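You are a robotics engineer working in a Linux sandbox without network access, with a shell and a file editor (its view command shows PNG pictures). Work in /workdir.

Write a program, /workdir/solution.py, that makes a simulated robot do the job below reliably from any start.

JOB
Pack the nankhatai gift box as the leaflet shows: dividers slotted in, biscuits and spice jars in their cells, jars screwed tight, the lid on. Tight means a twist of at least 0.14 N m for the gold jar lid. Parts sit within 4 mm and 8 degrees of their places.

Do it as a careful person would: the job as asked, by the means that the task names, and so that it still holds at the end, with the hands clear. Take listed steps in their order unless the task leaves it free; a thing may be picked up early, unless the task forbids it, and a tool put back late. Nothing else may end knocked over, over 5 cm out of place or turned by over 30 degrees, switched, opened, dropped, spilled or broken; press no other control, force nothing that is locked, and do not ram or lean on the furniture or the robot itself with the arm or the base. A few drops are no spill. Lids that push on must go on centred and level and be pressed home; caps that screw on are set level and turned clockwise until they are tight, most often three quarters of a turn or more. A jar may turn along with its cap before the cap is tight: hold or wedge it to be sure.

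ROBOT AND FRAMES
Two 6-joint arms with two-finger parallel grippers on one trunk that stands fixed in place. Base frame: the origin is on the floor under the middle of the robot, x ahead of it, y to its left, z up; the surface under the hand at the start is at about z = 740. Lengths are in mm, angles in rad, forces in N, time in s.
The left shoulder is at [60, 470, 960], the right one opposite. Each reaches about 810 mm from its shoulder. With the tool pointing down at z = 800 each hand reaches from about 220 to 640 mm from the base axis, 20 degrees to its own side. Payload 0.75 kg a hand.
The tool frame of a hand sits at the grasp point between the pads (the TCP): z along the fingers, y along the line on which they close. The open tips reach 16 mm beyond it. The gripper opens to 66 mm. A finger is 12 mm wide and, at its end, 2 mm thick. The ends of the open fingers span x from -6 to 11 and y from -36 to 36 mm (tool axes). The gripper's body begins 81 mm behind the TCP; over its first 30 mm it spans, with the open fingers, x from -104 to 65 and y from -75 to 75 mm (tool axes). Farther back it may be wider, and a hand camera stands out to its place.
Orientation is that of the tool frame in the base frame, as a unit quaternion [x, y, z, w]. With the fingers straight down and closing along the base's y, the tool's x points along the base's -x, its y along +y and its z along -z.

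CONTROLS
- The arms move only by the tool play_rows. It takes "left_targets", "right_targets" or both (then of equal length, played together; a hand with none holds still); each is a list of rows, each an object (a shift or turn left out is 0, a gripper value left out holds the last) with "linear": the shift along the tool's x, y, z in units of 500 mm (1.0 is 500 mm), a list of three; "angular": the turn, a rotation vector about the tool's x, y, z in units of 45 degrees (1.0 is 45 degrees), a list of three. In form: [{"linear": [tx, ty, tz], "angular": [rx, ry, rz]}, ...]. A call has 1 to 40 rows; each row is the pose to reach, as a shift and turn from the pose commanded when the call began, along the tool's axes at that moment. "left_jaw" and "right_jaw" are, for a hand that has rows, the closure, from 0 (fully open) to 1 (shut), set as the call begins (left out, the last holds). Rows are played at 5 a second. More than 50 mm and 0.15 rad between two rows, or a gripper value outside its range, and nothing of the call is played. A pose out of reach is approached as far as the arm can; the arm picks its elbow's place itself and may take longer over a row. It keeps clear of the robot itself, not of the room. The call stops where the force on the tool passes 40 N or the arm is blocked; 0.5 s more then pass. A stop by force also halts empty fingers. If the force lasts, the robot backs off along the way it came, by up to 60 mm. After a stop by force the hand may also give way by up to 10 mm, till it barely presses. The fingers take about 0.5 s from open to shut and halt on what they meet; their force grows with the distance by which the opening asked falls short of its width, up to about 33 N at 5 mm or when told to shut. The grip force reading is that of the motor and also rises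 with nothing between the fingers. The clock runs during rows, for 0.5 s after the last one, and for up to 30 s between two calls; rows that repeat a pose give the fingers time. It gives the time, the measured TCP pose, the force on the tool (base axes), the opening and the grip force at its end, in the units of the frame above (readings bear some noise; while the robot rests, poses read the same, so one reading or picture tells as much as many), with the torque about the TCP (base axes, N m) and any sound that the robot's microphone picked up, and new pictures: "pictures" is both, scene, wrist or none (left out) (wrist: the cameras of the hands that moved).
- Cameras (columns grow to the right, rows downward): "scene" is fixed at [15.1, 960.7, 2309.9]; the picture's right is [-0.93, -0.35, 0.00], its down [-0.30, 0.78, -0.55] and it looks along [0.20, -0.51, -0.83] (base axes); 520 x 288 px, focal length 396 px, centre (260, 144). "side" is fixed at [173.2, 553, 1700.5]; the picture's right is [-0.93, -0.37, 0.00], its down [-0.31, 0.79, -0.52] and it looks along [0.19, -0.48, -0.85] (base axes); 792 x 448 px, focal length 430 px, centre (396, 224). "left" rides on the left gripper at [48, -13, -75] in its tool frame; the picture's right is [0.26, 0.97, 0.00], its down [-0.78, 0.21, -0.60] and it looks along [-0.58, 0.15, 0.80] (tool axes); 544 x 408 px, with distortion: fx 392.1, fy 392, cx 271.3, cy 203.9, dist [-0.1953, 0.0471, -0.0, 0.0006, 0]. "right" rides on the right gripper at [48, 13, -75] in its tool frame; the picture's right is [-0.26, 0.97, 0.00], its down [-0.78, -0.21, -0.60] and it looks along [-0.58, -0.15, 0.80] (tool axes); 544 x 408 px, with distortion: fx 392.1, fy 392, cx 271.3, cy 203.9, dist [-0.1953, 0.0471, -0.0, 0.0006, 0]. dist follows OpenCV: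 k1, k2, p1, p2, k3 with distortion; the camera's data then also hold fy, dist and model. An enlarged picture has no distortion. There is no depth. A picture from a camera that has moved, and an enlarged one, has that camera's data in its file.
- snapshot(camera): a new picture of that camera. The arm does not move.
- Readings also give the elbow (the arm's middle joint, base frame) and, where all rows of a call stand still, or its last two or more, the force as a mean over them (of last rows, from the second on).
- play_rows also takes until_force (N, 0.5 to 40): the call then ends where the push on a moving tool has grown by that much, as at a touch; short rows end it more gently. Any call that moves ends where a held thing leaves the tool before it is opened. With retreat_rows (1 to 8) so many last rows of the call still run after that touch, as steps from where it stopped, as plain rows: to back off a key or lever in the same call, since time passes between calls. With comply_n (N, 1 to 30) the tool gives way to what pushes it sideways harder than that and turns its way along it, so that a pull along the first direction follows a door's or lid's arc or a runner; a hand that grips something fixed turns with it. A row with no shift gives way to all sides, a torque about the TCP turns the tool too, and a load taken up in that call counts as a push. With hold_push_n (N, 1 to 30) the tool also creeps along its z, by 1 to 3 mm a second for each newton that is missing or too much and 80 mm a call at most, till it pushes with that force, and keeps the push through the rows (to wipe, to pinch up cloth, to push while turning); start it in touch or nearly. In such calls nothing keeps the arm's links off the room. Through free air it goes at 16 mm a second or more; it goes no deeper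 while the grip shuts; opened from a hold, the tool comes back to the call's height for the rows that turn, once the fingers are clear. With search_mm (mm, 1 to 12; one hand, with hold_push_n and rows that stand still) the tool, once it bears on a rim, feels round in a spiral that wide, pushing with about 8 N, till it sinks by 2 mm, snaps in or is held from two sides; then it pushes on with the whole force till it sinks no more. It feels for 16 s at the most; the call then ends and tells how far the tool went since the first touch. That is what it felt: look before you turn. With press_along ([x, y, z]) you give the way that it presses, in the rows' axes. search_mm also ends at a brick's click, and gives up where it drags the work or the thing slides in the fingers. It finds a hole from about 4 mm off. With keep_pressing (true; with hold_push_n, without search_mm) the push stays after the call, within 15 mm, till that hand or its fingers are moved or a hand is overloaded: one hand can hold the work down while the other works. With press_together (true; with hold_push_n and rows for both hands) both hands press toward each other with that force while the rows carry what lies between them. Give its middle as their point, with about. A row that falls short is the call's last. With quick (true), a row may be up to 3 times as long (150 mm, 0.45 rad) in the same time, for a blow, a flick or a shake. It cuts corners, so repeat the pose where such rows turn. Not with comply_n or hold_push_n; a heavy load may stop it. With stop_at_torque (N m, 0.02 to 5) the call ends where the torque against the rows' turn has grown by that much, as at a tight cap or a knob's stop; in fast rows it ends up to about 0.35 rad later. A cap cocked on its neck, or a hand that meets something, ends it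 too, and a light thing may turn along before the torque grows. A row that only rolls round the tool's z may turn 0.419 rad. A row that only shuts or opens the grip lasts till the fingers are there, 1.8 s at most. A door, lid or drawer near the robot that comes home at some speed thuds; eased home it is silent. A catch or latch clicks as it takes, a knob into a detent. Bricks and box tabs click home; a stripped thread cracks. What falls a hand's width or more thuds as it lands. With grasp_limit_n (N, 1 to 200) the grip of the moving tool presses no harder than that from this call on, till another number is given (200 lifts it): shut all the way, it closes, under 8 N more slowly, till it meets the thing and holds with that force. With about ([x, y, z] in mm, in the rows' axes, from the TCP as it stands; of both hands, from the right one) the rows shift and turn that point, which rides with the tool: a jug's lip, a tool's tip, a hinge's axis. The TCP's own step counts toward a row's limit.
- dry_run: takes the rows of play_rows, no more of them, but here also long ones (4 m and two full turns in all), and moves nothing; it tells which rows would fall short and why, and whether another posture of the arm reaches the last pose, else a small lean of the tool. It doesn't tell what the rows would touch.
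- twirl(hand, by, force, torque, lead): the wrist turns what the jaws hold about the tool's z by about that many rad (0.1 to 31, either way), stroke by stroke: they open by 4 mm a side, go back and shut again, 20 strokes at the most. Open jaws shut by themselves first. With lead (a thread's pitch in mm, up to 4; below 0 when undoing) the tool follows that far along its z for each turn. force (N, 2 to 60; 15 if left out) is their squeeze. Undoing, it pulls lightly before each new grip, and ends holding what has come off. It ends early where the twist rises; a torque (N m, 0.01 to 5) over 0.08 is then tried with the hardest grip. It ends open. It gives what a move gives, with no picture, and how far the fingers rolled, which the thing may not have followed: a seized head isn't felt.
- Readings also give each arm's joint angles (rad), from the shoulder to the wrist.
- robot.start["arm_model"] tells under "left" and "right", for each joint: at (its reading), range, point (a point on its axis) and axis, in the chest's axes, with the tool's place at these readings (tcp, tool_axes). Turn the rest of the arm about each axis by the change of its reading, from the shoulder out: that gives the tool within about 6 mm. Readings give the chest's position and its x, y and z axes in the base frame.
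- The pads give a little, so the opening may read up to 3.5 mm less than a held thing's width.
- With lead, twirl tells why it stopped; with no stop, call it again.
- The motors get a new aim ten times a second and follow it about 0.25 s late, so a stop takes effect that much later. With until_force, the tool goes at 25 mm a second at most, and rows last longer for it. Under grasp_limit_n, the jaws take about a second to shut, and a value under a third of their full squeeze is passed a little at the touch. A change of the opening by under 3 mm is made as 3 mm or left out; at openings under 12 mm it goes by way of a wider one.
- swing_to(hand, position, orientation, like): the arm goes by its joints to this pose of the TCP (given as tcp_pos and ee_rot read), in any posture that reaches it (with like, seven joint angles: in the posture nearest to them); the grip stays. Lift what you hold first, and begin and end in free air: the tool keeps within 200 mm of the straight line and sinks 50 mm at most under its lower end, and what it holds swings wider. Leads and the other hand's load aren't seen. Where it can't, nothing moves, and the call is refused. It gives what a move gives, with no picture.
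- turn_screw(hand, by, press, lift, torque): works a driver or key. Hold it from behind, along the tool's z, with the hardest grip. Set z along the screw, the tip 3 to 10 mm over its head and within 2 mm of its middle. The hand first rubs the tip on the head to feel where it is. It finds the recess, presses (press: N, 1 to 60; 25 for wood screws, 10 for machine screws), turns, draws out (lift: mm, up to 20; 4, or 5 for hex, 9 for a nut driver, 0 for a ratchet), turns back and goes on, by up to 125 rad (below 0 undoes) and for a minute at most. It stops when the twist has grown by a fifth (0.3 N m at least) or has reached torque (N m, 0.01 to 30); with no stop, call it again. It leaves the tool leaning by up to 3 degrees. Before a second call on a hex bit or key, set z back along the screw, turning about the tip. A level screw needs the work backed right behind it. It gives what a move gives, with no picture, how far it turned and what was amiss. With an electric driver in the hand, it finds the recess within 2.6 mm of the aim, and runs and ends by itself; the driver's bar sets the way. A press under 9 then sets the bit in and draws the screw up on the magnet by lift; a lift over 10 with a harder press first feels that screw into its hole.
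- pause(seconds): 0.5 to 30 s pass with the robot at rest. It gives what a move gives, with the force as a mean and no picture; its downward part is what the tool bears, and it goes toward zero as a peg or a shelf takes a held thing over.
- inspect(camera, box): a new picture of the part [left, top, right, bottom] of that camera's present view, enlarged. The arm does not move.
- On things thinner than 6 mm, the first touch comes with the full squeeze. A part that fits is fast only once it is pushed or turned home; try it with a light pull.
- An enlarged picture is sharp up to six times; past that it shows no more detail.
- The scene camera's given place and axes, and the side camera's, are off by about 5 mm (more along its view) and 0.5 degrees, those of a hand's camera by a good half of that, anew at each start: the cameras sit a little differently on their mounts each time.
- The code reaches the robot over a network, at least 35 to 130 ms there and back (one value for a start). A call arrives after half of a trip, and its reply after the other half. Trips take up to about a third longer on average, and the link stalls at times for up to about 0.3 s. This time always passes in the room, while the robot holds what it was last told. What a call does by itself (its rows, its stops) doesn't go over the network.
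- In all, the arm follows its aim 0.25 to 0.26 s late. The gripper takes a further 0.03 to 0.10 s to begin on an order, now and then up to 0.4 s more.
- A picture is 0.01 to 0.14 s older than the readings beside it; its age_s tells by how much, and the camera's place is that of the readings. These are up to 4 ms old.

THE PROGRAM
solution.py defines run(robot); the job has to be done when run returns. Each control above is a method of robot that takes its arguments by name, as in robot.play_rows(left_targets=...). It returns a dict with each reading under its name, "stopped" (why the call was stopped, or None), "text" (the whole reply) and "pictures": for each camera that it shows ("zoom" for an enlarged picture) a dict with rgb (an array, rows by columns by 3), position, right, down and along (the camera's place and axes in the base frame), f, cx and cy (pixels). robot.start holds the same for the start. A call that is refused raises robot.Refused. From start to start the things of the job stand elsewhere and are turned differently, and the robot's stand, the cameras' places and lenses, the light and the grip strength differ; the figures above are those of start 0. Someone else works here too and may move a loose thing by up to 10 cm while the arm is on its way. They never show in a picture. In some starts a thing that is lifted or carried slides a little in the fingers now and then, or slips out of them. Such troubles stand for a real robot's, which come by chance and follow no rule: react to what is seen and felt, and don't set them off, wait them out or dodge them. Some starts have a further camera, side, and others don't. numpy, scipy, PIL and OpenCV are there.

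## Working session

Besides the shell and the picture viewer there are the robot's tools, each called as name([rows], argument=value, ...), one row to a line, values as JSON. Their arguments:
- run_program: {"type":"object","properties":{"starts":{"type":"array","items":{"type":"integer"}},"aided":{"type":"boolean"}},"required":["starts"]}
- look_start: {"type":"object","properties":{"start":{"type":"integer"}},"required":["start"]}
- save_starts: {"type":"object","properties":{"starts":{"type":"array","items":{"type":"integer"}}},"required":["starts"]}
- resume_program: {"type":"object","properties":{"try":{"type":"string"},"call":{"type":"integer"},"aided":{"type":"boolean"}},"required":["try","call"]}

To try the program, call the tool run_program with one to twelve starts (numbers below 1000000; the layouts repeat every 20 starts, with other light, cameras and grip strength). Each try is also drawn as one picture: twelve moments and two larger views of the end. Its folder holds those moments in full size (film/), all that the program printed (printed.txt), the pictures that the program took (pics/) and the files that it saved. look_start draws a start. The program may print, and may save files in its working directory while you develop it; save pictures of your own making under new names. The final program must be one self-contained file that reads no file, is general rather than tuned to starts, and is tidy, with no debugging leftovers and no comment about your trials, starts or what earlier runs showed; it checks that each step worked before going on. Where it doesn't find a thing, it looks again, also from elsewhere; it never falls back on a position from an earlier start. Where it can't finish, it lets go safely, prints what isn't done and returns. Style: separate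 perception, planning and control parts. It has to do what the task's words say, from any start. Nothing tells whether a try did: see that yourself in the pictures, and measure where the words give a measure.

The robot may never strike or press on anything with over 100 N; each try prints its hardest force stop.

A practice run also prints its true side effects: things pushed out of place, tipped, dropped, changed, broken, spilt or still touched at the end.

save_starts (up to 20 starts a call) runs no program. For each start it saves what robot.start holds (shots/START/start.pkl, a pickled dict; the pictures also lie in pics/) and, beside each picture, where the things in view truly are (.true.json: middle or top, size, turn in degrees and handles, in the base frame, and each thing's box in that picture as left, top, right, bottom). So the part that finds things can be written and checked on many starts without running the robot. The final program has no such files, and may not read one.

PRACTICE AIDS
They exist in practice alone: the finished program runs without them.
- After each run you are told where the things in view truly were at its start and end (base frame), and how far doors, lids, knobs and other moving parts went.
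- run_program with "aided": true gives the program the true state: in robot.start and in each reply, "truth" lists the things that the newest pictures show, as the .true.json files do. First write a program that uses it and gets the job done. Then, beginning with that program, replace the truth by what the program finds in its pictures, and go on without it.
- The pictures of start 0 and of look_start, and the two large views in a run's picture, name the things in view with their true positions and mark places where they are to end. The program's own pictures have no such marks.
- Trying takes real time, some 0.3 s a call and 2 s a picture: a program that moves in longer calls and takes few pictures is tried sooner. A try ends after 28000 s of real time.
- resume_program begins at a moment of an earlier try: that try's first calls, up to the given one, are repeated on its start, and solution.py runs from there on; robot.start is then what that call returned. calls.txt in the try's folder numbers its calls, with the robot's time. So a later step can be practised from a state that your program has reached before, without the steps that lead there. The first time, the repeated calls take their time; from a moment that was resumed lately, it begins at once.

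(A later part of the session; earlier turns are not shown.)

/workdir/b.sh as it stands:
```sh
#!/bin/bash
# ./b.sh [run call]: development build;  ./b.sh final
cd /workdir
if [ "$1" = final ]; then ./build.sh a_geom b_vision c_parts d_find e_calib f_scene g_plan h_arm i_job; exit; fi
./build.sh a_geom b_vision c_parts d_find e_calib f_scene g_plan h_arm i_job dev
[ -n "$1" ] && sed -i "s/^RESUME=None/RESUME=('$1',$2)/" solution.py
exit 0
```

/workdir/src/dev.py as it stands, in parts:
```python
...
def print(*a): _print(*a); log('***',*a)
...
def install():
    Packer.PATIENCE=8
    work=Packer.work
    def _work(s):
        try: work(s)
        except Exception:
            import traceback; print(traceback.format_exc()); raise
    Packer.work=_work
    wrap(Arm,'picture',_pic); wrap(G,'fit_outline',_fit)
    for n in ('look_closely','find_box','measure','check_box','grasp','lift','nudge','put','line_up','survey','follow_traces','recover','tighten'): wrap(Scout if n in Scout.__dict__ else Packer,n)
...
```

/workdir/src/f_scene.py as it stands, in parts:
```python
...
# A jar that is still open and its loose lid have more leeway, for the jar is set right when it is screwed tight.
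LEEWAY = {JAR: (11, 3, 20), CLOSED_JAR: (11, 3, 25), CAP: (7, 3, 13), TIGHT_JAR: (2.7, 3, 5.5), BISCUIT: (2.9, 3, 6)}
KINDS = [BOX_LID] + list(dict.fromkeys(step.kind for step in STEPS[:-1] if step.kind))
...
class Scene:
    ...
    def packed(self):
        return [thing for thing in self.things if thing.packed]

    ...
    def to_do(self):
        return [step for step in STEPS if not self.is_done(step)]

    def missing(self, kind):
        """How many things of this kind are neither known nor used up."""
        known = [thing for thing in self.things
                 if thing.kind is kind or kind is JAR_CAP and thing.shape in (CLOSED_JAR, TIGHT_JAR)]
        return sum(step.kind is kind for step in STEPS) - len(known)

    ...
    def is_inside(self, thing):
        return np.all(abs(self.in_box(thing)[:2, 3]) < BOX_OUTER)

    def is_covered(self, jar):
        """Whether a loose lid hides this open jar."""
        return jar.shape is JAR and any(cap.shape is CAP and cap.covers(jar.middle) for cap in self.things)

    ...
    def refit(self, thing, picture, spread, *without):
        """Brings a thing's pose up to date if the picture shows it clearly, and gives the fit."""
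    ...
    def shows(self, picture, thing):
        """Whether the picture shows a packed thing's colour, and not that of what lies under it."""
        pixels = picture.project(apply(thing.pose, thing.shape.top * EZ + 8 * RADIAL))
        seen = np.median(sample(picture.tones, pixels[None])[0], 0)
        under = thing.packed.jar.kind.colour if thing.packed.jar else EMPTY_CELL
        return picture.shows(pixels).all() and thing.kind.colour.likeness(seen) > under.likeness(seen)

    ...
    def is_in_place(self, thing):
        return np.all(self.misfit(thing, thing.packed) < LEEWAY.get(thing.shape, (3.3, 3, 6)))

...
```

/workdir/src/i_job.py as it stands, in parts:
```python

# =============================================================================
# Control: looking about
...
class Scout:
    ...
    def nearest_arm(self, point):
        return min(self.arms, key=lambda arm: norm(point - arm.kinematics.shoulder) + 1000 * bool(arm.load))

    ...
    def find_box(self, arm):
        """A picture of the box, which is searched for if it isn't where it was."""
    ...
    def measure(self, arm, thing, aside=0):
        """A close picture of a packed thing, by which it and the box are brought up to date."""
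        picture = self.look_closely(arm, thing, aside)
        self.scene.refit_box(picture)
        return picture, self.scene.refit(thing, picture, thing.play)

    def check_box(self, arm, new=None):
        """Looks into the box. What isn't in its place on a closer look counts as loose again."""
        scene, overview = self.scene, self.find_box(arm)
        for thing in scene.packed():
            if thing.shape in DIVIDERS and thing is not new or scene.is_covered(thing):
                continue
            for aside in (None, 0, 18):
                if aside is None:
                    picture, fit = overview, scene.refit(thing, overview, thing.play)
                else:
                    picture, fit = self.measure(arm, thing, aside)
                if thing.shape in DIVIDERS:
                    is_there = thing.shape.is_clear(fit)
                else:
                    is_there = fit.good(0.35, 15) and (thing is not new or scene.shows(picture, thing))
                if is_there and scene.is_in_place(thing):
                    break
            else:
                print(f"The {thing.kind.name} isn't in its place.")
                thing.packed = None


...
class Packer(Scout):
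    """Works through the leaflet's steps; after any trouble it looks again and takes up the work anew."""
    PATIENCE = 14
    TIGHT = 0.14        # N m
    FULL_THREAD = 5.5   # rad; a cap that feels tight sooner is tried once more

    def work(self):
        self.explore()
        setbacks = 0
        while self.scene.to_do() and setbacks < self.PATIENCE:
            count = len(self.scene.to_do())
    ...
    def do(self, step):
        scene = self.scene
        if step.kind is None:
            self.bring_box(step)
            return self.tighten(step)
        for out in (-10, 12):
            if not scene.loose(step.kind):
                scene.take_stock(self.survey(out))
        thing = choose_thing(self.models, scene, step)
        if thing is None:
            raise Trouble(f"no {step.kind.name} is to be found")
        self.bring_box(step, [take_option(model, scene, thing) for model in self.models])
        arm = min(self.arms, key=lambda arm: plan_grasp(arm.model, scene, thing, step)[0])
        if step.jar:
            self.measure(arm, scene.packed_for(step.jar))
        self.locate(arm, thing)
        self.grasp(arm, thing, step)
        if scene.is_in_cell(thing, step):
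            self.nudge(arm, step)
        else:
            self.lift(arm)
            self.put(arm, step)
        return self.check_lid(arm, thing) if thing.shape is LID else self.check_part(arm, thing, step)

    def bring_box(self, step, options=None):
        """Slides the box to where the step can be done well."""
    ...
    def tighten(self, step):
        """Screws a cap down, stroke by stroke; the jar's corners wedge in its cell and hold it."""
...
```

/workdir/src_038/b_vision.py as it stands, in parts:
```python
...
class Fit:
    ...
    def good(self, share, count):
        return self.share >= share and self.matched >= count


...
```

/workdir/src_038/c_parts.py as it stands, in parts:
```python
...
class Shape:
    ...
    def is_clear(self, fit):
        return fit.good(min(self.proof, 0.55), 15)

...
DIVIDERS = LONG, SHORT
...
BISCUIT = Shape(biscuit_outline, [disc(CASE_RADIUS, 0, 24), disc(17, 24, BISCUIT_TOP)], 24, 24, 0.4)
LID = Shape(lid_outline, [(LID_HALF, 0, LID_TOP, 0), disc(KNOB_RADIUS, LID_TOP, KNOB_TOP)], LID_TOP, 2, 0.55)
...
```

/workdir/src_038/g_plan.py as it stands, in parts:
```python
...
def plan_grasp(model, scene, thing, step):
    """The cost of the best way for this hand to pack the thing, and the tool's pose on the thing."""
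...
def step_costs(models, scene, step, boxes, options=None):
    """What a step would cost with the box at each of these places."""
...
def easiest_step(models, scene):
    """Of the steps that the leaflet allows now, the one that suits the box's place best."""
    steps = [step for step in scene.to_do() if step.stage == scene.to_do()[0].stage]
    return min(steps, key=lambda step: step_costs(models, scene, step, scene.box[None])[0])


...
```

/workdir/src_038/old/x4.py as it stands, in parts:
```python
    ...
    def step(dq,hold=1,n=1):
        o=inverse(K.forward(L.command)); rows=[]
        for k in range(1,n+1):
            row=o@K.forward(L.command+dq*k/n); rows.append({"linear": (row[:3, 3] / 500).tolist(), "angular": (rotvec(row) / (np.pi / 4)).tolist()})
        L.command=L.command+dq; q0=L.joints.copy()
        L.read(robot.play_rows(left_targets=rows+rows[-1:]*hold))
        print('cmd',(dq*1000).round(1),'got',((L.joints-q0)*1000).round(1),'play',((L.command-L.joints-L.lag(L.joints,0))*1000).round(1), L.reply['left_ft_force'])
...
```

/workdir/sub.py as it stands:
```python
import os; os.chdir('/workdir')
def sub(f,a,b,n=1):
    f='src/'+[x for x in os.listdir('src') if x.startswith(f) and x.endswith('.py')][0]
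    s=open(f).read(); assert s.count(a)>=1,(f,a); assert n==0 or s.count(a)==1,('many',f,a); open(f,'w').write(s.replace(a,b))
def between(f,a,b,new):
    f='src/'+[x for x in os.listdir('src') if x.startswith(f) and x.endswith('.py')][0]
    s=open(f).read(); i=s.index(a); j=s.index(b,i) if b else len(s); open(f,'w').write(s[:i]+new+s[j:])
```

```bash
cd /workdir; cat > e.py <<'EOF'
from sub import *
between('i_','    def check_box','# ======','''    def check_box(self, arm, new=None, closely=False):
        """Looks into the box. What isn't in its place on a closer look counts as loose again."""
        scene, overview = self.scene, self.find_box(arm)
        for thing in scene.packed():
            if thing.shape in DIVIDERS and thing is not new or scene.is_covered(thing):
                continue
            is_faint = thing.shape is BISCUIT and (closely or thing is new)
            for aside in (0, 18) if closely or is_faint else (None, 0, 18):
                if aside is None:
                    picture, fit = overview, scene.refit(thing, overview, thing.play)
                else:
                    picture, fit = self.measure(arm, thing, aside)
                if thing.shape in DIVIDERS:
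                    is_there = thing.shape.is_clear(fit)
                else:
                    is_there = fit.good(0.35, 15) and (thing is not new or scene.shows(picture, thing))
                if is_there and scene.is_in_place(thing):
                    break
            else:
                print(f"The {thing.kind.name} isn't in its place.")
                thing.packed = None


''')
sub('i_','''            is_faint = thing.shape is BISCUIT and (closely or thing is new)
            for aside in (0, 18) if closely or is_faint else (None, 0, 18):
''','''            for aside in (0, 18) if closely or thing is new and thing.shape is BISCUIT else (None, 0, 18):
''')
sub('i_','''        if step.kind is None:
            self.bring_box(step)
            return self.tighten(step)
''','''        if step.kind is None:
            self.bring_box(step)
            return scene.allows(step) and self.tighten(step)
''')
sub('i_','''        arm = min(self.arms, key=lambda arm: plan_grasp(arm.model, scene, thing, step)[0])
''','''        if thing.shape is LID and not scene.is_inside(thing):
            self.check_box(self.nearest_arm(scene.box[:3, 3]), closely=True)
        if not scene.allows(step):
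            return None
        arm = min(self.arms, key=lambda arm: plan_grasp(arm.model, scene, thing, step)[0])
''')
sub('f_','''    def missing(self, kind):''','''    def allows(self, step):
        """Whether all that the leaflet puts before this step is done."""
        return all(other.stage >= step.stage for other in self.to_do())

    def missing(self, kind):''')
sub('g_','''    steps = [step for step in scene.to_do() if step.stage == scene.to_do()[0].stage]
    return min(steps, key=lambda step: step_costs(models, scene, step, scene.box[None])[0])''','''    return min(filter(scene.allows, scene.to_do()),
               key=lambda step: step_costs(models, scene, step, scene.box[None])[0])''')
sub('f_','BISCUIT: (2.9, 3, 6)','BISCUIT: (2.6, 3, 6)')
sub('i_','PATIENCE = 14','PATIENCE = 25')
sub('dev','Packer.PATIENCE=8','Packer.PATIENCE=10')
EOF
python3 e.py; ./b.sh; python3 -c "import solution"; sed -n '/    def do(self/,/^$/p' src/i_job.py
```

```text
    def do(self, step):
        scene = self.scene
        if step.kind is None:
            self.bring_box(step)
            return scene.allows(step) and self.tighten(step)
        for out in (-10, 12):
            if not scene.loose(step.kind):
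                scene.take_stock(self.survey(out))
        thing = choose_thing(self.models, scene, step)
        if thing is None:
            raise Trouble(f"no {step.kind.name} is to be found")
        self.bring_box(step, [take_option(model, scene, thing) for model in self.models])
        if thing.shape is LID and not scene.is_inside(thing):
            self.check_box(self.nearest_arm(scene.box[:3, 3]), closely=True)
        if not scene.allows(step):
            return None
        arm = min(self.arms, key=lambda arm: plan_grasp(arm.model, scene, thing, step)[0])
        if step.jar:
            self.measure(arm, scene.packed_for(step.jar))
        self.locate(arm, thing)
        self.grasp(arm, thing, step)
        if scene.is_in_cell(thing, step):
            self.nudge(arm, step)
        else:
            self.lift(arm)
            self.put(arm, step)
        return self.check_lid(arm, thing) if thing.shape is LID else self.check_part(arm, thing, step)
```

run_program(starts=[160,162,165,166,168,169,172,173,174,179,171,163], aided=true)

```text
start 160: the program ran to its end; ended at 1877 s after 1204 calls; force stops 0; side effects: none; picture: runs/040_start160/film.png
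truly, at the start (base frame, mm): gift box middle [434.0, 25.0, 753.0], turned -77.0 degrees; long divider middle [480.0, 300.0, 758.0], turned -90.0 degrees; long divider middle [520.0, 300.0, 758.0], turned -90.0 degrees; short divider middle [560.0, 300.0, 758.0], turned -90.0 degrees; short divider middle [600.0, 300.0, 758.0], turned -90.0 degrees; square saffron jar middle [415.0, 373.0, 770.0], turned -23.0 degrees; square pistachio jar middle [429.0, 249.0, 770.0], turned -77.0 degrees; square clove jar middle [518.0, 474.0, 762.0], turned 68.0 degrees; cardamom biscuit case middle [315.0, -338.0, 764.0], turned 177.0 degrees; rose biscuit case middle [288.0, -155.0, 764.0], turned -90.0 degrees; cocoa biscuit case middle [375.0, -438.0, 756.0], turned -171.0 degrees; cocoa biscuit case middle [360.0, -158.0, 764.0], turned 47.0 degrees; rose biscuit case middle [387.0, -337.0, 764.0], turned -90.0 degrees; cardamom biscuit case middle [317.0, -255.0, 764.0], turned -90.0 degrees; gift box lid middle [532.0, -255.0, 786.0], turned -90.0 degrees; gold jar lid middle [328.0, 417.0, 754.0], turned -39.0 degrees
truly, at the end (base frame, mm): 
The clove jar isn't in its place.
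Trouble: no cocoa biscuit is to be found.
Trouble: no cocoa biscuit is to be found.
Trouble: no cocoa biscuit is to be found.
Trouble: no cocoa biscuit is to be found.
Trouble: no cocoa biscuit is to be found.
Trouble: no cocoa biscuit is to be found.
Trouble: the rose biscuit is no longer where it was.
Trouble: no cocoa biscuit is to be found.
Trouble: no cocoa biscuit is to be found.
Not done: cocoa biscuit in its place; rose biscuit in its place; cardamom biscuit in its place; cardamom biscuit in its place; rose biscuit in its place; cocoa biscuit in its place; box lid in its place.

start 162: the program ran to its end; ended at 1173 s after 683 calls; force stops 0; side effects: none; picture: runs/040_start162/film.png
truly, at the start (base frame, mm): gift box middle [524.0, 40.0, 753.0], turned 177.0 degrees; long divider middle [480.0, 300.0, 758.0], turned -90.0 degrees; long divider middle [520.0, 300.0, 758.0], turned -90.0 degrees; short divider middle [560.0, 300.0, 758.0], turned -90.0 degrees; short divider middle [600.0, 300.0, 758.0], turned -90.0 degrees; square saffron jar middle [310.0, 452.0, 762.0], turned -90.0 degrees; square pistachio jar middle [433.0, 212.0, 770.0], turned 151.0 degrees; square clove jar middle [413.0, 289.0, 770.0], turned 18.0 degrees; cardamom biscuit case middle [388.0, -284.0, 764.0], turned 73.0 degrees; rose biscuit case middle [277.0, -144.0, 762.0], turned 40.0 degrees; cocoa biscuit case middle [342.0, -363.0, 764.0], turned 77.0 degrees; cocoa biscuit case middle [387.0, -173.0, 764.0], turned -90.0 degrees; rose biscuit case middle [445.0, -425.0, 756.0], turned 7.0 degrees; cardamom biscuit case middle [295.0, -272.0, 764.0], turned -123.0 degrees; gift box lid middle [532.0, -255.0, 786.0], turned -90.0 degrees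; gold jar lid middle [485.0, 453.0, 746.0], turned -129.0 degrees
truly, at the end (base frame, mm): gift box middle [352.0, -11.0, 753.0], turned -1.0 degrees; long divider middle [352.0, -40.0, 756.0], turned 179.0 degrees; long divider middle [353.0, 18.0, 756.0], turned 179.0 degrees; short divider middle [383.0, -12.0, 756.0], turned 89.0 degrees; short divider middle [321.0, -10.0, 756.0], turned 89.0 degrees; square saffron jar middle [414.0, -15.0, 768.0], turned -2.0 degrees; square pistachio jar middle [352.0, -11.0, 768.0], turned -91.0 degrees; square clove jar middle [290.0, -10.0, 768.0], turned 179.0 degrees; cardamom biscuit case middle [289.0, -66.0, 762.0], turned 87.0 degrees; rose biscuit case middle [350.0, -70.0, 762.0], turned -70.0 degrees; cocoa biscuit case middle [294.0, 48.0, 762.0], turned -167.0 degrees; cocoa biscuit case middle [412.0, -70.0, 762.0], turned -62.0 degrees; rose biscuit case middle [353.0, 46.0, 762.0], turned -144.0 degrees; cardamom biscuit case middle [416.0, 44.0, 762.0], turned 55.0 degrees; gift box lid middle [352.0, -12.0, 784.0], turned -1.0 degrees; gold jar lid middle [414.0, -15.0, 787.0], turned 49.0 degrees
Trouble: the jar lid is no longer where it was.
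The saffron jar isn't in its place.
The box is packed and closed.

start 165: the program ran to its end; ended at 1293 s after 743 calls; force stops 0; side effects: none; picture: runs/040_start165/film.png
truly, at the start (base frame, mm): gift box middle [494.0, 73.0, 753.0], turned -164.0 degrees; long divider middle [490.0, 344.0, 758.0], turned -91.0 degrees; long divider middle [529.0, 343.0, 758.0], turned -91.0 degrees; short divider middle [569.0, 342.0, 758.0], turned -91.0 degrees; short divider middle [609.0, 341.0, 758.0], turned -91.0 degrees; square saffron jar middle [420.0, 346.0, 770.0], turned -91.0 degrees; square pistachio jar middle [445.0, 268.0, 770.0], turned -99.0 degrees; square clove jar middle [331.0, 353.0, 770.0], turned 99.0 degrees; cardamom biscuit case middle [387.0, -205.0, 764.0], turned -90.0 degrees; rose biscuit case middle [317.0, -123.0, 764.0], turned -90.0 degrees; cocoa biscuit case middle [348.0, -299.0, 764.0], turned -177.0 degrees; cocoa biscuit case middle [387.0, -123.0, 764.0], turned -90.0 degrees; rose biscuit case middle [295.0, -374.0, 756.0], turned -165.0 degrees; cardamom biscuit case middle [317.0, -205.0, 764.0], turned -90.0 degrees; gift box lid middle [532.0, -205.0, 786.0], turned -90.0 degrees; gold jar lid middle [299.0, 504.0, 746.0], turned -98.0 degrees
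truly, at the end (base frame, mm): gift box middle [325.0, 54.0, 753.0], turned -7.0 degrees; long divider middle [321.0, 25.0, 756.0], turned 173.0 degrees; long divider middle [328.0, 82.0, 756.0], turned 173.0 degrees; short divider middle [356.0, 50.0, 756.0], turned 83.0 degrees; short divider middle [294.0, 57.0, 757.0], turned 83.0 degrees; square saffron jar middle [264.0, 60.0, 768.0], turned -7.0 degrees; square pistachio jar middle [324.0, 54.0, 768.0], turned -8.0 degrees; square clove jar middle [388.0, 48.0, 768.0], turned 174.0 degrees; cardamom biscuit case middle [256.0, 4.0, 762.0], turned 113.0 degrees; rose biscuit case middle [332.0, 111.0, 762.0], turned 143.0 degrees; cocoa biscuit case middle [268.0, 118.0, 762.0], turned 102.0 degrees; cocoa biscuit case middle [380.0, -10.0, 762.0], turned -66.0 degrees; rose biscuit case middle [317.0, -4.0, 762.0], turned 114.0 degrees; cardamom biscuit case middle [393.0, 104.0, 762.0], turned 83.0 degrees; gift box lid middle [325.0, 53.0, 784.0], turned -7.0 degrees; gold jar lid middle [264.0, 60.0, 787.0], turned -109.0 degrees
Trouble: the saffron jar is no longer where it was.
The pistachio jar isn't in its place.
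The saffron jar isn't in its place.
The box is packed and closed.

start 166: the program ran to its end; ended at 1166 s after 656 calls; force stops 0; side effects: none; picture: runs/040_start166/film.png
truly, at the start (base frame, mm): gift box middle [494.0, 45.0, 753.0], turned -94.0 degrees; long divider middle [480.0, 300.0, 758.0], turned -90.0 degrees; long divider middle [520.0, 300.0, 758.0], turned -90.0 degrees; short divider middle [560.0, 300.0, 758.0], turned -90.0 degrees; short divider middle [600.0, 300.0, 758.0], turned -90.0 degrees; square saffron jar middle [324.0, 454.0, 762.0], turned 10.0 degrees; square pistachio jar middle [433.0, 207.0, 770.0], turned 14.0 degrees; square clove jar middle [401.0, 445.0, 766.0], turned -41.0 degrees; cardamom biscuit case middle [296.0, -253.0, 764.0], turned -1.0 degrees; rose biscuit case middle [307.0, -135.0, 764.0], turned 37.0 degrees; cocoa biscuit case middle [303.0, -372.0, 764.0], turned -45.0 degrees; cocoa biscuit case middle [387.0, -173.0, 764.0], turned -90.0 degrees; rose biscuit case middle [387.0, -337.0, 764.0], turned -90.0 degrees; cardamom biscuit case middle [457.0, -415.0, 756.0], turned -94.0 degrees; gift box lid middle [532.0, -255.0, 786.0], turned -90.0 degrees; gold jar lid middle [330.0, 380.0, 754.0], turned 90.0 degrees
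truly, at the end (base frame, mm): gift box middle [343.0, -18.0, 753.0], turned 0.0 degrees; long divider middle [343.0, -47.0, 756.0], turned 0.0 degrees; long divider middle [343.0, 11.0, 756.0], turned 0.0 degrees; short divider middle [311.0, -18.0, 756.0], turned 90.0 degrees; short divider middle [374.0, -18.0, 756.0], turned 90.0 degrees; square saffron jar middle [279.0, -19.0, 768.0], turned 2.0 degrees; square pistachio jar middle [341.0, -18.0, 768.0], turned 92.0 degrees; square clove jar middle [406.0, -17.0, 768.0], turned -89.0 degrees; cardamom biscuit case middle [404.0, 41.0, 762.0], turned -15.0 degrees; rose biscuit case middle [345.0, -75.0, 762.0], turned 112.0 degrees; cocoa biscuit case middle [405.0, -76.0, 762.0], turned 60.0 degrees; cocoa biscuit case middle [280.0, 39.0, 762.0], turned 30.0 degrees; rose biscuit case middle [343.0, 40.0, 762.0], turned -60.0 degrees; cardamom biscuit case middle [280.0, -73.0, 762.0], turned -80.0 degrees; gift box lid middle [342.0, -18.0, 784.0], turned 1.0 degrees; gold jar lid middle [341.0, -18.0, 787.0], turned -97.0 degrees
The box is packed and closed.

start 168: the program ran to its end; ended at 1371 s after 787 calls; force stops 0; side effects: none; picture: runs/040_start168/film.png
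truly, at the start (base frame, mm): gift box middle [433.0, 73.0, 753.0], turned -159.0 degrees; long divider middle [480.0, 350.0, 758.0], turned -90.0 degrees; long divider middle [520.0, 350.0, 758.0], turned -90.0 degrees; short divider middle [560.0, 350.0, 758.0], turned -90.0 degrees; short divider middle [600.0, 350.0, 758.0], turned -90.0 degrees; square saffron jar middle [396.0, 354.0, 770.0], turned 147.0 degrees; square pistachio jar middle [410.0, 270.0, 770.0], turned -90.0 degrees; square clove jar middle [316.0, 346.0, 770.0], turned 108.0 degrees; cardamom biscuit case middle [387.0, -205.0, 764.0], turned -90.0 degrees; rose biscuit case middle [317.0, -123.0, 764.0], turned -90.0 degrees; cocoa biscuit case middle [294.0, -298.0, 764.0], turned -25.0 degrees; cocoa biscuit case middle [387.0, -123.0, 764.0], turned -90.0 degrees; rose biscuit case middle [445.0, -374.0, 756.0], turned 40.0 degrees; cardamom biscuit case middle [317.0, -205.0, 764.0], turned -90.0 degrees; gift box lid middle [532.0, -205.0, 786.0], turned -90.0 degrees; gold jar lid middle [386.0, 499.0, 746.0], turned -70.0 degrees
truly, at the end (base frame, mm): gift box middle [325.0, 38.0, 753.0], turned -172.0 degrees; long divider middle [321.0, 67.0, 756.0], turned 8.0 degrees; long divider middle [329.0, 9.0, 756.0], turned 8.0 degrees; short divider middle [294.0, 33.0, 756.0], turned -81.0 degrees; short divider middle [356.0, 42.0, 756.0], turned -81.0 degrees; square saffron jar middle [389.0, 47.0, 768.0], turned -82.0 degrees; square pistachio jar middle [326.0, 36.0, 768.0], turned -171.0 degrees; square clove jar middle [265.0, 29.0, 768.0], turned 10.0 degrees; cardamom biscuit case middle [272.0, -28.0, 762.0], turned -67.0 degrees; rose biscuit case middle [334.0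, -20.0, 762.0], turned -7.0 degrees; cocoa biscuit case middle [395.0, -10.0, 762.0], turned 73.0 degrees; cocoa biscuit case middle [255.0, 86.0, 762.0], turned -66.0 degrees; rose biscuit case middle [317.0, 96.0, 762.0], turned 154.0 degrees; cardamom biscuit case middle [377.0, 103.0, 762.0], turned 98.0 degrees; gift box lid middle [325.0, 38.0, 784.0], turned 9.0 degrees; gold jar lid middle [265.0, 29.0, 787.0], turned 34.0 degrees
The long divider has caught on something.
The saffron jar isn't in its place.
The rose biscuit isn't in its place.
The saffron jar isn't in its place.
The box is packed and closed.

start 169: the program ran to its end; ended at 1289 s after 796 calls; force stops 0; side effects: none; picture: runs/040_start169/film.png
truly, at the start (base frame, mm): gift box middle [495.0, 24.0, 753.0], turned -88.0 degrees; long divider middle [480.0, 300.0, 758.0], turned -90.0 degrees; long divider middle [520.0, 300.0, 758.0], turned -90.0 degrees; short divider middle [560.0, 300.0, 758.0], turned -90.0 degrees; short divider middle [600.0, 300.0, 758.0], turned -90.0 degrees; square saffron jar middle [394.0, 353.0, 770.0], turned 165.0 degrees; square pistachio jar middle [400.0, 185.0, 770.0], turned 169.0 degrees; square clove jar middle [435.0, 446.0, 766.0], turned -164.0 degrees; cardamom biscuit case middle [401.0, -239.0, 764.0], turned -92.0 degrees; rose biscuit case middle [334.0, -155.0, 764.0], turned -92.0 degrees; cocoa biscuit case middle [401.0, -324.0, 764.0], turned -93.0 degrees; cocoa biscuit case middle [404.0, -157.0, 764.0], turned -92.0 degrees; rose biscuit case middle [426.0, -434.0, 756.0], turned -32.0 degrees; cardamom biscuit case middle [331.0, -236.0, 764.0], turned -92.0 degrees; gift box lid middle [546.0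, -244.0, 786.0], turned -92.0 degrees; gold jar lid middle [298.0, 364.0, 754.0], turned 140.0 degrees
truly, at the end (base frame, mm): gift box middle [379.0, 46.0, 753.0], turned -100.0 degrees; long divider middle [351.0, 51.0, 756.0], turned -100.0 degrees; long divider middle [407.0, 41.0, 756.0], turned -100.0 degrees; short divider middle [564.0, 269.0, 753.0], turned -74.0 degrees; short divider middle [385.0, 76.0, 756.0], turned -10.0 degrees; square saffron jar middle [390.0, 353.0, 770.0], turned 165.0 degrees; square pistachio jar middle [396.0, 186.0, 770.0], turned 169.0 degrees; square clove jar middle [433.0, 447.0, 766.0], turned -168.0 degrees; cardamom biscuit case middle [401.0, -239.0, 764.0], turned -92.0 degrees; rose biscuit case middle [334.0, -155.0, 764.0], turned -92.0 degrees; cocoa biscuit case middle [401.0, -324.0, 764.0], turned -93.0 degrees; cocoa biscuit case middle [404.0, -157.0, 764.0], turned -92.0 degrees; rose biscuit case middle [426.0, -434.0, 756.0], turned -32.0 degrees; cardamom biscuit case middle [331.0, -236.0, 764.0], turned -92.0 degrees; gift box lid middle [546.0, -244.0, 786.0], turned -92.0 degrees; gold jar lid middle [294.0, 364.0, 754.0], turned 140.0 degrees
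Trouble: stopped in row 7 (left hand): the held thing left the tool; the commanded pose is now the measured one.
Trouble: the short divider is no longer where it was.
Trouble: the short divider is no longer where it was.
Trouble: no short divider is to be found.
Trouble: no short divider is to be found.
Trouble: no short divider is to be found.
Trouble: no short divider is to be found.
Trouble: no short divider is to be found.
Trouble: no short divider is to be found.
Trouble: no short divider is to be found.
Not done: short divider in its place; saffron jar in its place; pistachio jar in its place; clove jar in its place; lid on the saffron jar; lid on the pistachio jar; lid on the clove jar; saffron jar screwed tight; pistachio jar screwed tight; clove jar screwed tight; cocoa biscuit in its place; rose biscuit in its place; cardamom biscuit in its place; cardamom biscuit in its place; rose biscuit in its place; cocoa biscuit in its place; box lid in its place.

start 172: the program ran to its end; ended at 1334 s after 782 calls; force stops 0; side effects: none; picture: runs/040_start172/film.png
truly, at the start (base frame, mm): gift box middle [466.0, 42.0, 753.0], turned -86.0 degrees; long divider middle [480.0, 300.0, 758.0], turned -90.0 degrees; long divider middle [520.0, 300.0, 758.0], turned -90.0 degrees; short divider middle [560.0, 300.0, 758.0], turned -90.0 degrees; short divider middle [600.0, 300.0, 758.0], turned -90.0 degrees; square saffron jar middle [367.0, 318.0, 770.0], turned -8.0 degrees; square pistachio jar middle [418.0, 238.0, 770.0], turned -96.0 degrees; square clove jar middle [435.0, 398.0, 770.0], turned -96.0 degrees; cardamom biscuit case middle [387.0, -255.0, 764.0], turned -90.0 degrees; rose biscuit case middle [317.0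, -173.0, 764.0], turned -90.0 degrees; cocoa biscuit case middle [385.0, -349.0, 764.0], turned -120.0 degrees; cocoa biscuit case middle [431.0, -136.0, 764.0], turned -128.0 degrees; rose biscuit case middle [317.0, -439.0, 756.0], turned -71.0 degrees; cardamom biscuit case middle [317.0, -255.0, 764.0], turned -90.0 degrees; gift box lid middle [554.0, -335.0, 785.0], turned -76.0 degrees; gold jar lid middle [311.0, 450.0, 746.0], turned 91.0 degrees
truly, at the end (base frame, mm): gift box middle [349.0, -16.0, 753.0], turned 0.0 degrees; long divider middle [348.0, -45.0, 756.0], turned 0.0 degrees; long divider middle [349.0, 13.0, 756.0], turned 0.0 degrees; short divider middle [317.0, -16.0, 756.0], turned 90.0 degrees; short divider middle [380.0, -16.0, 756.0], turned 90.0 degrees; square saffron jar middle [288.0, -17.0, 768.0], turned 90.0 degrees; square pistachio jar middle [350.0, -15.0, 768.0], turned 3.0 degrees; square clove jar middle [411.0, -17.0, 768.0], turned 91.0 degrees; cardamom biscuit case middle [285.0, -73.0, 762.0], turned -75.0 degrees; rose biscuit case middle [347.0, -73.0, 762.0], turned 1.0 degrees; cocoa biscuit case middle [285.0, 41.0, 762.0], turned -1.0 degrees; cocoa biscuit case middle [411.0, -73.0, 762.0], turned 52.0 degrees; rose biscuit case middle [348.0, 42.0, 762.0], turned -175.0 degrees; cardamom biscuit case middle [412.0, 42.0, 762.0], turned -16.0 degrees; gift box lid middle [350.0, -16.0, 784.0], turned 0.0 degrees; gold jar lid middle [350.0, -15.0, 787.0], turned -114.0 degrees
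The long divider has caught on something.
The clove jar isn't in its place.
The clove jar isn't in its place.
The saffron jar isn't in its place.
The cocoa biscuit isn't in its place.
The box is packed and closed.

start 173: the program ran to its end; ended at 1448 s after 831 calls; force stops 0; side effects: none; picture: runs/040_start173/film.png
truly, at the start (base frame, mm): gift box middle [465.0, 86.0, 753.0], turned -90.0 degrees; long divider middle [480.0, 350.0, 758.0], turned -90.0 degrees; long divider middle [520.0, 350.0, 758.0], turned -90.0 degrees; short divider middle [560.0, 350.0, 758.0], turned -90.0 degrees; short divider middle [600.0, 350.0, 758.0], turned -90.0 degrees; square saffron jar middle [428.0, 346.0, 770.0], turned -72.0 degrees; square pistachio jar middle [292.0, 331.0, 770.0], turned 178.0 degrees; square clove jar middle [410.0, 430.0, 770.0], turned -90.0 degrees; cardamom biscuit case middle [385.0, -183.0, 764.0], turned -94.0 degrees; rose biscuit case middle [321.0, -97.0, 764.0], turned -94.0 degrees; cocoa biscuit case middle [301.0, -278.0, 764.0], turned 15.0 degrees; cocoa biscuit case middle [391.0, -101.0, 764.0], turned -94.0 degrees; rose biscuit case middle [382.0, -373.0, 756.0], turned 16.0 degrees; cardamom biscuit case middle [294.0, -181.0, 764.0], turned 1.0 degrees; gift box lid middle [530.0, -192.0, 786.0], turned -94.0 degrees; gold jar lid middle [299.0, 407.0, 754.0], turned -78.0 degrees
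truly, at the end (base frame, mm): gift box middle [331.0, 72.0, 753.0], turned -88.0 degrees; long divider middle [360.0, 72.0, 756.0], turned -88.0 degrees; long divider middle [302.0, 71.0, 756.0], turned -88.0 degrees; short divider middle [330.0, 103.0, 756.0], turned 2.0 degrees; short divider middle [332.0, 40.0, 756.0], turned 2.0 degrees; square saffron jar middle [330.0, 134.0, 768.0], turned -89.0 degrees; square pistachio jar middle [331.0, 71.0, 768.0], turned -177.0 degrees; square clove jar middle [332.0, 7.0, 768.0], turned -88.0 degrees; rose biscuit case middle [390.0, 74.0, 762.0], turned -2.0 degrees; cocoa biscuit case middle [274.0, 6.0, 762.0], turned 17.0 degrees; cocoa biscuit case middle [386.0, 135.0, 762.0], turned 83.0 degrees; rose biscuit case middle [273.0, 70.0, 762.0], turned 48.0 degrees; cardamom biscuit case middle [392.0, 10.0, 762.0], turned 155.0 degrees; gift box lid middle [331.0, 70.0, 784.0], turned -88.0 degrees; gold jar lid middle [332.0, 7.0, 787.0], turned -145.0 degrees; gold jar lid middle [331.0, 71.0, 787.0], turned -117.0 degrees
The jar lid has caught on something.
The clove jar isn't in its place.
Trouble: the clove jar isn't seen clearly.
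Trouble: stopped in row 5 (right hand): the held thing left the tool; the commanded pose is now the measured one.
The clove jar isn't in its place.
Trouble: the right hand has shut to 41.4 mm instead of 49 mm.
The clove jar isn't in its place.
Trouble: stopped in row 5 (right hand): the held thing left the tool; the commanded pose is now the measured one.
The box is packed and closed.

start 174: the program ran to its end; ended at 1208 s after 700 calls; force stops 0; side effects: none; picture: runs/040_start174/film.png
truly, at the start (base frame, mm): gift box middle [454.0, -60.0, 753.0], turned -178.0 degrees; long divider middle [476.0, 240.0, 758.0], turned -91.0 degrees; long divider middle [516.0, 239.0, 758.0], turned -91.0 degrees; short divider middle [556.0, 238.0, 758.0], turned -91.0 degrees; short divider middle [596.0, 237.0, 758.0], turned -91.0 degrees; square saffron jar middle [296.0, 401.0, 762.0], turned 34.0 degrees; square pistachio jar middle [421.0, 144.0, 770.0], turned 137.0 degrees; square clove jar middle [457.0, 402.0, 762.0], turned 85.0 degrees; cardamom biscuit case middle [467.0, -456.0, 756.0], turned -6.0 degrees; rose biscuit case middle [306.0, -230.0, 764.0], turned -40.0 degrees; cocoa biscuit case middle [385.0, -419.0, 764.0], turned -100.0 degrees; cocoa biscuit case middle [393.0, -247.0, 764.0], turned -97.0 degrees; rose biscuit case middle [310.0, -482.0, 756.0], turned -149.0 degrees; cardamom biscuit case middle [317.0, -305.0, 764.0], turned -90.0 degrees; gift box lid middle [532.0, -305.0, 786.0], turned -90.0 degrees; gold jar lid middle [382.0, 343.0, 754.0], turned 20.0 degrees
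truly, at the end (base frame, mm): gift box middle [341.0, -59.0, 753.0], turned -179.0 degrees; long divider middle [340.0, -30.0, 756.0], turned 1.0 degrees; long divider middle [342.0, -88.0, 756.0], turned 1.0 degrees; short divider middle [310.0, -60.0, 756.0], turned -89.0 degrees; short divider middle [373.0, -59.0, 757.0], turned -89.0 degrees; square saffron jar middle [279.0, -61.0, 768.0], turned -88.0 degrees; square pistachio jar middle [342.0, -59.0, 768.0], turned 91.0 degrees; square clove jar middle [402.0, -57.0, 768.0], turned -179.0 degrees; cardamom biscuit case middle [400.0, -1.0, 762.0], turned -4.0 degrees; rose biscuit case middle [341.0, -1.0, 762.0], turned 36.0 degrees; cocoa biscuit case middle [404.0, -116.0, 762.0], turned -69.0 degrees; cocoa biscuit case middle [277.0, -2.0, 762.0], turned -4.0 degrees; rose biscuit case middle [343.0, -116.0, 762.0], turned -103.0 degrees; cardamom biscuit case middle [281.0, -117.0, 762.0], turned -1.0 degrees; gift box lid middle [343.0, -58.0, 784.0], turned 1.0 degrees; gold jar lid middle [402.0, -57.0, 787.0], turned 120.0 degrees
Trouble: the saffron jar is no longer where it was.
The cocoa biscuit isn't in its place.
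The box is packed and closed.

start 179: the program ran to its end; ended at 1342 s after 755 calls; force stops 0; side effects: none; picture: runs/040_start179/film.png
truly, at the start (base frame, mm): gift box middle [477.0, 35.0, 753.0], turned -94.0 degrees; long divider middle [480.0, 300.0, 758.0], turned -90.0 degrees; long divider middle [520.0, 300.0, 758.0], turned -90.0 degrees; short divider middle [560.0, 300.0, 758.0], turned -90.0 degrees; short divider middle [600.0, 300.0, 758.0], turned -90.0 degrees; square saffron jar middle [403.0, 379.0, 770.0], turned 81.0 degrees; square pistachio jar middle [424.0, 197.0, 770.0], turned 44.0 degrees; square clove jar middle [316.0, 438.0, 766.0], turned 176.0 degrees; cardamom biscuit case middle [386.0, -239.0, 764.0], turned -89.0 degrees; rose biscuit case middle [315.0, -158.0, 764.0], turned -89.0 degrees; cocoa biscuit case middle [441.0, -404.0, 756.0], turned 106.0 degrees; cocoa biscuit case middle [385.0, -157.0, 764.0], turned -89.0 degrees; rose biscuit case middle [347.0, -373.0, 762.0], turned 112.0 degrees; cardamom biscuit case middle [313.0, -260.0, 764.0], turned -59.0 degrees; gift box lid middle [531.0, -236.0, 786.0], turned -89.0 degrees; gold jar lid middle [399.0, 454.0, 746.0], turned -109.0 degrees
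truly, at the end (base frame, mm): gift box middle [346.0, 12.0, 753.0], turned -87.0 degrees; long divider middle [317.0, 10.0, 756.0], turned -87.0 degrees; long divider middle [375.0, 13.0, 756.0], turned -87.0 degrees; short divider middle [344.0, 43.0, 756.0], turned 3.0 degrees; short divider middle [348.0, -19.0, 757.0], turned -177.0 degrees; square saffron jar middle [341.0, 76.0, 768.0], turned 94.0 degrees; square pistachio jar middle [346.0, 10.0, 768.0], turned 94.0 degrees; square clove jar middle [351.0, -51.0, 768.0], turned 94.0 degrees; cardamom biscuit case middle [287.0, 71.0, 762.0], turned 95.0 degrees; rose biscuit case middle [288.0, 10.0, 762.0], turned -161.0 degrees; cocoa biscuit case middle [292.0, -53.0, 762.0], turned 123.0 degrees; cocoa biscuit case middle [399.0, 79.0, 762.0], turned 94.0 degrees; rose biscuit case middle [404.0, 14.0, 762.0], turned -166.0 degrees; cardamom biscuit case middle [406.0, -48.0, 762.0], turned -131.0 degrees; gift box lid middle [347.0, 13.0, 784.0], turned -86.0 degrees; gold jar lid middle [351.0, -51.0, 787.0], turned 123.0 degrees
The rose biscuit isn't in its place.
The cocoa biscuit has caught on something.
The cocoa biscuit isn't in its place.
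Trouble: the cocoa biscuit is no longer where it was.
The box is packed and closed.

start 171: the program ran to its end; ended at 1300 s after 738 calls; force stops 0; side effects: none; picture: runs/040_start171/film.png
truly, at the start (base frame, mm): gift box middle [452.0, 110.0, 753.0], turned -11.0 degrees; long divider middle [480.0, 400.0, 758.0], turned -90.0 degrees; long divider middle [520.0, 400.0, 758.0], turned -90.0 degrees; short divider middle [560.0, 400.0, 758.0], turned -90.0 degrees; short divider middle [600.0, 400.0, 758.0], turned -90.0 degrees; square saffron jar middle [449.0, 578.0, 762.0], turned 173.0 degrees; square pistachio jar middle [391.0, 298.0, 770.0], turned 118.0 degrees; square clove jar middle [410.0, 480.0, 770.0], turned -90.0 degrees; cardamom biscuit case middle [307.0, -234.0, 764.0], turned 168.0 degrees; rose biscuit case middle [291.0, -70.0, 764.0], turned 125.0 degrees; cocoa biscuit case middle [318.0, -311.0, 756.0], turned 131.0 degrees; cocoa biscuit case middle [387.0, -73.0, 764.0], turned -90.0 degrees; rose biscuit case middle [496.0, -339.0, 756.0], turned -41.0 degrees; cardamom biscuit case middle [317.0, -155.0, 764.0], turned -90.0 degrees; gift box lid middle [545.0, -127.0, 786.0], turned 178.0 degrees; gold jar lid middle [330.0, 480.0, 754.0], turned 90.0 degrees
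truly, at the end (base frame, mm): gift box middle [313.0, 90.0, 753.0], turned 3.0 degrees; long divider middle [312.0, 119.0, 756.0], turned 3.0 degrees; long divider middle [315.0, 61.0, 756.0], turned 3.0 degrees; short divider middle [282.0, 88.0, 756.0], turned -87.0 degrees; short divider middle [345.0, 91.0, 756.0], turned 93.0 degrees; square saffron jar middle [250.0, 84.0, 768.0], turned 4.0 degrees; square pistachio jar middle [313.0, 88.0, 768.0], turned 94.0 degrees; square clove jar middle [375.0, 95.0, 768.0], turned 4.0 degrees; cardamom biscuit case middle [255.0, 29.0, 762.0], turned -173.0 degrees; rose biscuit case middle [310.0, 146.0, 762.0], turned 9.0 degrees; cocoa biscuit case middle [380.0, 36.0, 762.0], turned 120.0 degrees; cocoa biscuit case middle [247.0, 143.0, 762.0], turned 95.0 degrees; rose biscuit case middle [316.0, 32.0, 762.0], turned -23.0 degrees; cardamom biscuit case middle [372.0, 150.0, 762.0], turned 93.0 degrees; gift box lid middle [315.0, 91.0, 784.0], turned -177.0 degrees; gold jar lid middle [313.0, 88.0, 787.0], turned 68.0 degrees
The saffron jar has caught on something.
The rose biscuit isn't in its place.
The cocoa biscuit isn't in its place.
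The box is packed and closed.

start 163: the program ran to its end; ended at 1467 s after 794 calls; force stops 2, the hardest at 46 N; side effects: none; picture: runs/040_start163/film.png
truly, at the start (base frame, mm): gift box middle [513.0, -26.0, 753.0], turned 83.0 degrees; long divider middle [480.0, 250.0, 758.0], turned -90.0 degrees; long divider middle [520.0, 250.0, 758.0], turned -90.0 degrees; short divider middle [560.0, 250.0, 758.0], turned -90.0 degrees; short divider middle [600.0, 250.0, 758.0], turned -90.0 degrees; square saffron jar middle [419.0, 258.0, 770.0], turned -73.0 degrees; square pistachio jar middle [410.0, 170.0, 770.0], turned -90.0 degrees; square clove jar middle [458.0, 409.0, 762.0], turned -81.0 degrees; cardamom biscuit case middle [305.0, -487.0, 756.0], turned 104.0 degrees; rose biscuit case middle [282.0, -222.0, 762.0], turned -97.0 degrees; cocoa biscuit case middle [326.0, -391.0, 764.0], turned -88.0 degrees; cocoa biscuit case middle [392.0, -225.0, 764.0], turned -88.0 degrees; rose biscuit case middle [391.0, -341.0, 764.0], turned 96.0 degrees; cardamom biscuit case middle [324.0, -309.0, 764.0], turned -88.0 degrees; gift box lid middle [542.0, -359.0, 786.0], turned -86.0 degrees; gold jar lid middle [359.0, 401.0, 746.0], turned 180.0 degrees
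truly, at the end (base frame, mm): gift box middle [340.0, 8.0, 753.0], turned 89.0 degrees; long divider middle [311.0, 8.0, 756.0], turned -91.0 degrees; long divider middle [369.0, 7.0, 756.0], turned -91.0 degrees; short divider middle [341.0, 39.0, 756.0], turned -1.0 degrees; short divider middle [340.0, -23.0, 756.0], turned -1.0 degrees; square saffron jar middle [340.0, 71.0, 768.0], turned 0.0 degrees; square pistachio jar middle [338.0, 7.0, 768.0], turned -89.0 degrees; square clove jar middle [340.0, -53.0, 768.0], turned 90.0 degrees; cardamom biscuit case middle [397.0, -55.0, 762.0], turned -124.0 degrees; rose biscuit case middle [299.0, 40.0, 790.0], turned -64.0 degrees; cocoa biscuit case middle [326.0, -391.0, 764.0], turned -88.0 degrees; cocoa biscuit case middle [280.0, -53.0, 762.0], turned 17.0 degrees; rose biscuit case middle [279.0, 10.0, 769.0], turned 29.0 degrees; cardamom biscuit case middle [284.0, 73.0, 762.0], turned -74.0 degrees; gift box lid middle [542.0, -359.0, 786.0], turned -86.0 degrees; gold jar lid middle [340.0, -53.0, 787.0], turned 77.0 degrees
The long divider isn't in its place.
Trouble: stopped in row 18 (right hand): the held thing left the tool; the commanded pose is now the measured one.
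The cocoa biscuit isn't in its place.
Trouble: the rose biscuit is no longer where it was.
Trouble: the rose biscuit is no longer where it was.
Trouble: stopped in row 5 (right hand): the held thing left the tool; the commanded pose is now the measured one.
Trouble: stopped in row 5 (right hand): the held thing left the tool; the commanded pose is now the measured one.
More trouble: stopped in row 2 (right hand): the held thing left the tool; the commanded pose is now the measured one.
Trouble: stopped in row 3 (right hand): the held thing left the tool; the commanded pose is now the measured one.
The pistachio jar isn't in its place.
Trouble: the rose biscuit is no longer where it was.
Trouble: stopped in row 5 (right hand): the force on the tool passed its limit at 40 N (the readings are from after the stop); the commanded pose is now the measured one.
Trouble: stopped in row 6 (right hand): the force on the tool passed its limit at 46 N (the readings are from after the stop); the commanded pose is now the measured one.
Not done: cocoa biscuit in its place; rose biscuit in its place; rose biscuit in its place; box lid in its place.
```

```bash
cd /workdir; python3 ev.py runs/040_* | cut -c1-200; grep -n "stock\|\*\*\*\|^STEP 1[3-9]" runs/040_start160/dev.txt | cut -c1-420 | head -30
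```

```text
runs/040_start160 n 16 worst 444.0 cocoa, turn 2 ['clove 4.0/+37/+2', 'cardamom 352.6/+2/+0', 'rose 218.8/+2/+0', 'cocoa 444.0/-6/+0', 'cocoa 167.6/+2/+0', 'rose 399.5/+2/+0', 'cardamom 273.8/+2/+0', 
runs/040_start162 n 16 worst 3.5 cocoa, turn 1 ['saffron 3.0/+0/-1', 'cocoa 3.5/+0/+0', 'jar lid 3.0/+0/+0']
runs/040_start163 n 16 worst 418.9 box lid, turn 5 ['rose 35.1/+28/+0', 'cocoa 340.4/+2/+0', 'rose 3.6/+7/+0', 'box lid 418.9/+2/+5']
runs/040_start165 n 16 worst 2.1 cocoa, turn 1 []
runs/040_start166 n 16 worst 2.5 cardamom, turn 2 []
runs/040_start168 n 16 worst 2.2 pistachio, turn 2 []
runs/040_start169 n 16 worst 470.2 rose, turn 64 ['short 263.1/-4/-64', 'saffron 245.4/+2/-5', 'pistachio 141.0/+2/-1', 'clove 467.1/-2/+22', 'cardamom 214.8/+2/+0', 'rose 211.3/+2/+0', 'cocoa 330.8/+
runs/040_start171 n 16 worst 2.8 saffron, turn 1 []
runs/040_start172 n 16 worst 2.1 rose, turn 3 []
runs/040_start173 n 16 worst 2.8 jar lid, turn 1 []
runs/040_start174 n 16 worst 2.6 cardamom, turn 1 []
runs/040_start179 n 16 worst 2.3 saffron, turn 1 []
24:  p41 stock [('clove ', 517, 474, 741, 0), ('pistac', 428, 250, 750, 0), ('saffro', 414, 374, 750, 0), ('long d', 479, 301, 750, 0), ('long d', 519, 301, 749, 0), ('jar li', 291, 205, 749, 8), ('short ', 559, 301, 749, 0), ('short ', 599, 301, 748, 0), ('jar li', 320, 329, 749, 0), ('jar li', 326, 417, 750, 5)] missing ['box lid', 'cocoa biscuit', 'rose biscuit', 'cardamom biscuit']
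25:  p59 stock [] missing ['box lid', 'cocoa biscuit', 'rose biscuit', 'cardamom biscuit']
301:*** The clove jar isn't in its place.
331:STEP 13 cocoa biscuit in its place call 530 t 960 real 2032
332:  p140 stock [] missing ['box lid', 'cocoa biscuit', 'rose biscuit', 'cardamom biscuit']
333:  p158 stock [] missing ['box lid', 'cocoa biscuit', 'rose biscuit', 'cardamom biscuit']
334:*** Trouble: no cocoa biscuit is to be found.
339:STEP 13 cocoa biscuit in its place call 613 t 1077 real 2199
340:  p177 stock [] missing ['box lid', 'cocoa biscuit', 'rose biscuit', 'cardamom biscuit']
341:  p195 stock [] missing ['box lid', 'cocoa biscuit', 'rose biscuit', 'cardamom biscuit']
342:*** Trouble: no cocoa biscuit is to be found.
347:STEP 13 cocoa biscuit in its place call 695 t 1189 real 2377
348:  p214 stock [] missing ['box lid', 'cocoa biscuit', 'rose biscuit', 'cardamom biscuit']
349:  p232 stock [] missing ['box lid', 'cocoa biscuit', 'rose biscuit', 'cardamom biscuit']
350:*** Trouble: no cocoa biscuit is to be found.
355:STEP 13 cocoa biscuit in its place call 777 t 1299 real 2556
356:  p251 stock [] missing ['box lid', 'cocoa biscuit', 'rose biscuit', 'cardamom biscuit']
357:  p269 stock [] missing ['box lid', 'cocoa biscuit', 'rose biscuit', 'cardamom biscuit']
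358:*** Trouble: no cocoa biscuit is to be found.
363:STEP 13 cocoa biscuit in its place call 859 t 1408 real 2701
364:  p288 stock [] missing ['box lid', 'cocoa biscuit', 'rose biscuit', 'cardamom biscuit']
365:  p306 stock [] missing ['box lid', 'cocoa biscuit', 'rose biscuit', 'cardamom biscuit']
366:*** Trouble: no cocoa biscuit is to be found.
371:STEP 13 cocoa biscuit in its place call 941 t 1519 real 2838
372:  p325 stock [] missing ['box lid', 'cocoa biscuit', 'rose biscuit', 'cardamom biscuit']
373:  p343 stock [('rose b', 419, 44, 746, 27)] missing ['box lid', 'cocoa biscuit', 'rose biscuit', 'cardamom biscuit']
374:*** Trouble: no cocoa biscuit is to be found.
379:STEP 17 rose biscuit in its place call 1023 t 1630 real 2970
383:*** Trouble: the rose biscuit is no longer where it was.
388:  p348 stock [] missing ['box lid', 'cocoa biscuit', 'rose biscuit', 'cardamom biscuit']
```

```bash
cd /workdir; grep -n "stock\|\*\*\*\|^STEP \|SLIDE" runs/040_start173/dev.txt | cut -c1-520 | tail -42
```

```text
24:  p41 stock [('saffro', 431, 345, 750, 0), ('cardam', 295, -182, 749, 0), ('pistac', 296, 331, 749, 1), ('rose b', 323, -97, 749, 0), ('box li', 532, -194, 749, 0), ('cardam', 387, -184, 749, 0), ('cocoa ', 392, -102, 747, 0), ('cocoa ', 302, -278, 748, 0), ('short ', 603, 350, 749, 0), ('rose b', 382, -373, 740, 0), ('short ', 563, 350, 748, 0), ('long d', 483, 350, 749, 0), ('jar li', 461, 557, 741, 0), ('long d', 523, 350, 748, 0), ('jar li', 426, 253, 749, 0), ('jar li', 303, 407, 748, 0), ('clove ', 413, 42
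25:STEP 1 long divider in its place call 86 t 139 real 415
43:STEP 0 long divider in its place call 107 t 208 real 669
63:STEP 3 short divider in its place call 129 t 266 real 828
81:STEP 2 short divider in its place call 149 t 325 real 997
105:STEP 4 saffron jar in its place call 175 t 389 real 1119
125:STEP 5 pistachio jar in its place call 197 t 420 real 1160
146:STEP 6 clove jar in its place call 219 t 452 real 1202
147:SLIDE left [469.4  85. ] -91 -> [420. 110.] -90 6
175:STEP 7 lid on the saffron jar call 251 t 499 real 1267
198:STEP 8 lid on the pistachio jar call 274 t 528 real 1315
217:*** The jar lid has caught on something.
233:STEP 9 lid on the clove jar call 311 t 595 real 1423
256:STEP 10 saffron jar screwed tight call 334 t 626 real 1469
273:STEP 11 pistachio jar screwed tight call 386 t 711 real 1634
291:STEP 12 clove jar screwed tight call 439 t 796 real 1798
316:*** The clove jar isn't in its place.
317:STEP 6 clove jar in its place call 493 t 882 real 1958
326:*** Trouble: the clove jar isn't seen clearly.
330:STEP 6 clove jar in its place call 508 t 900 real 1982
347:STEP 18 cocoa biscuit in its place call 524 t 925 real 2018
372:STEP 14 rose biscuit in its place call 550 t 963 real 2074
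373:SLIDE left [427.4 104.7] -92 -> [330.  65.] -90 11
409:STEP 17 rose biscuit in its place call 588 t 1035 real 2180
417:*** Trouble: stopped in row 5 (right hand): the held thing left the tool; the commanded pose is now the measured one.
424:STEP 17 rose biscuit in its place call 605 t 1064 real 2213
455:*** The clove jar isn't in its place.
456:STEP 6 clove jar in its place call 635 t 1107 real 2281
477:STEP 15 cardamom biscuit in its place call 652 t 1128 real 2317
506:STEP 16 cardamom biscuit in its place call 678 t 1175 real 2385
512:*** Trouble: the right hand has shut to 41.4 mm instead of 49 mm.
527:*** The clove jar isn't in its place.
528:STEP 6 clove jar in its place call 699 t 1209 real 2433
552:STEP 16 cardamom biscuit in its place call 719 t 1240 real 2494
560:*** Trouble: stopped in row 5 (right hand): the held thing left the tool; the commanded pose is now the measured one.
569:STEP 16 cardamom biscuit in its place call 735 t 1267 real 2526
595:STEP 13 cocoa biscuit in its place call 759 t 1316 real 2585
625:STEP 19 box lid in its place call 789 t 1388 real 2681
662:*** The box is packed and closed.
```

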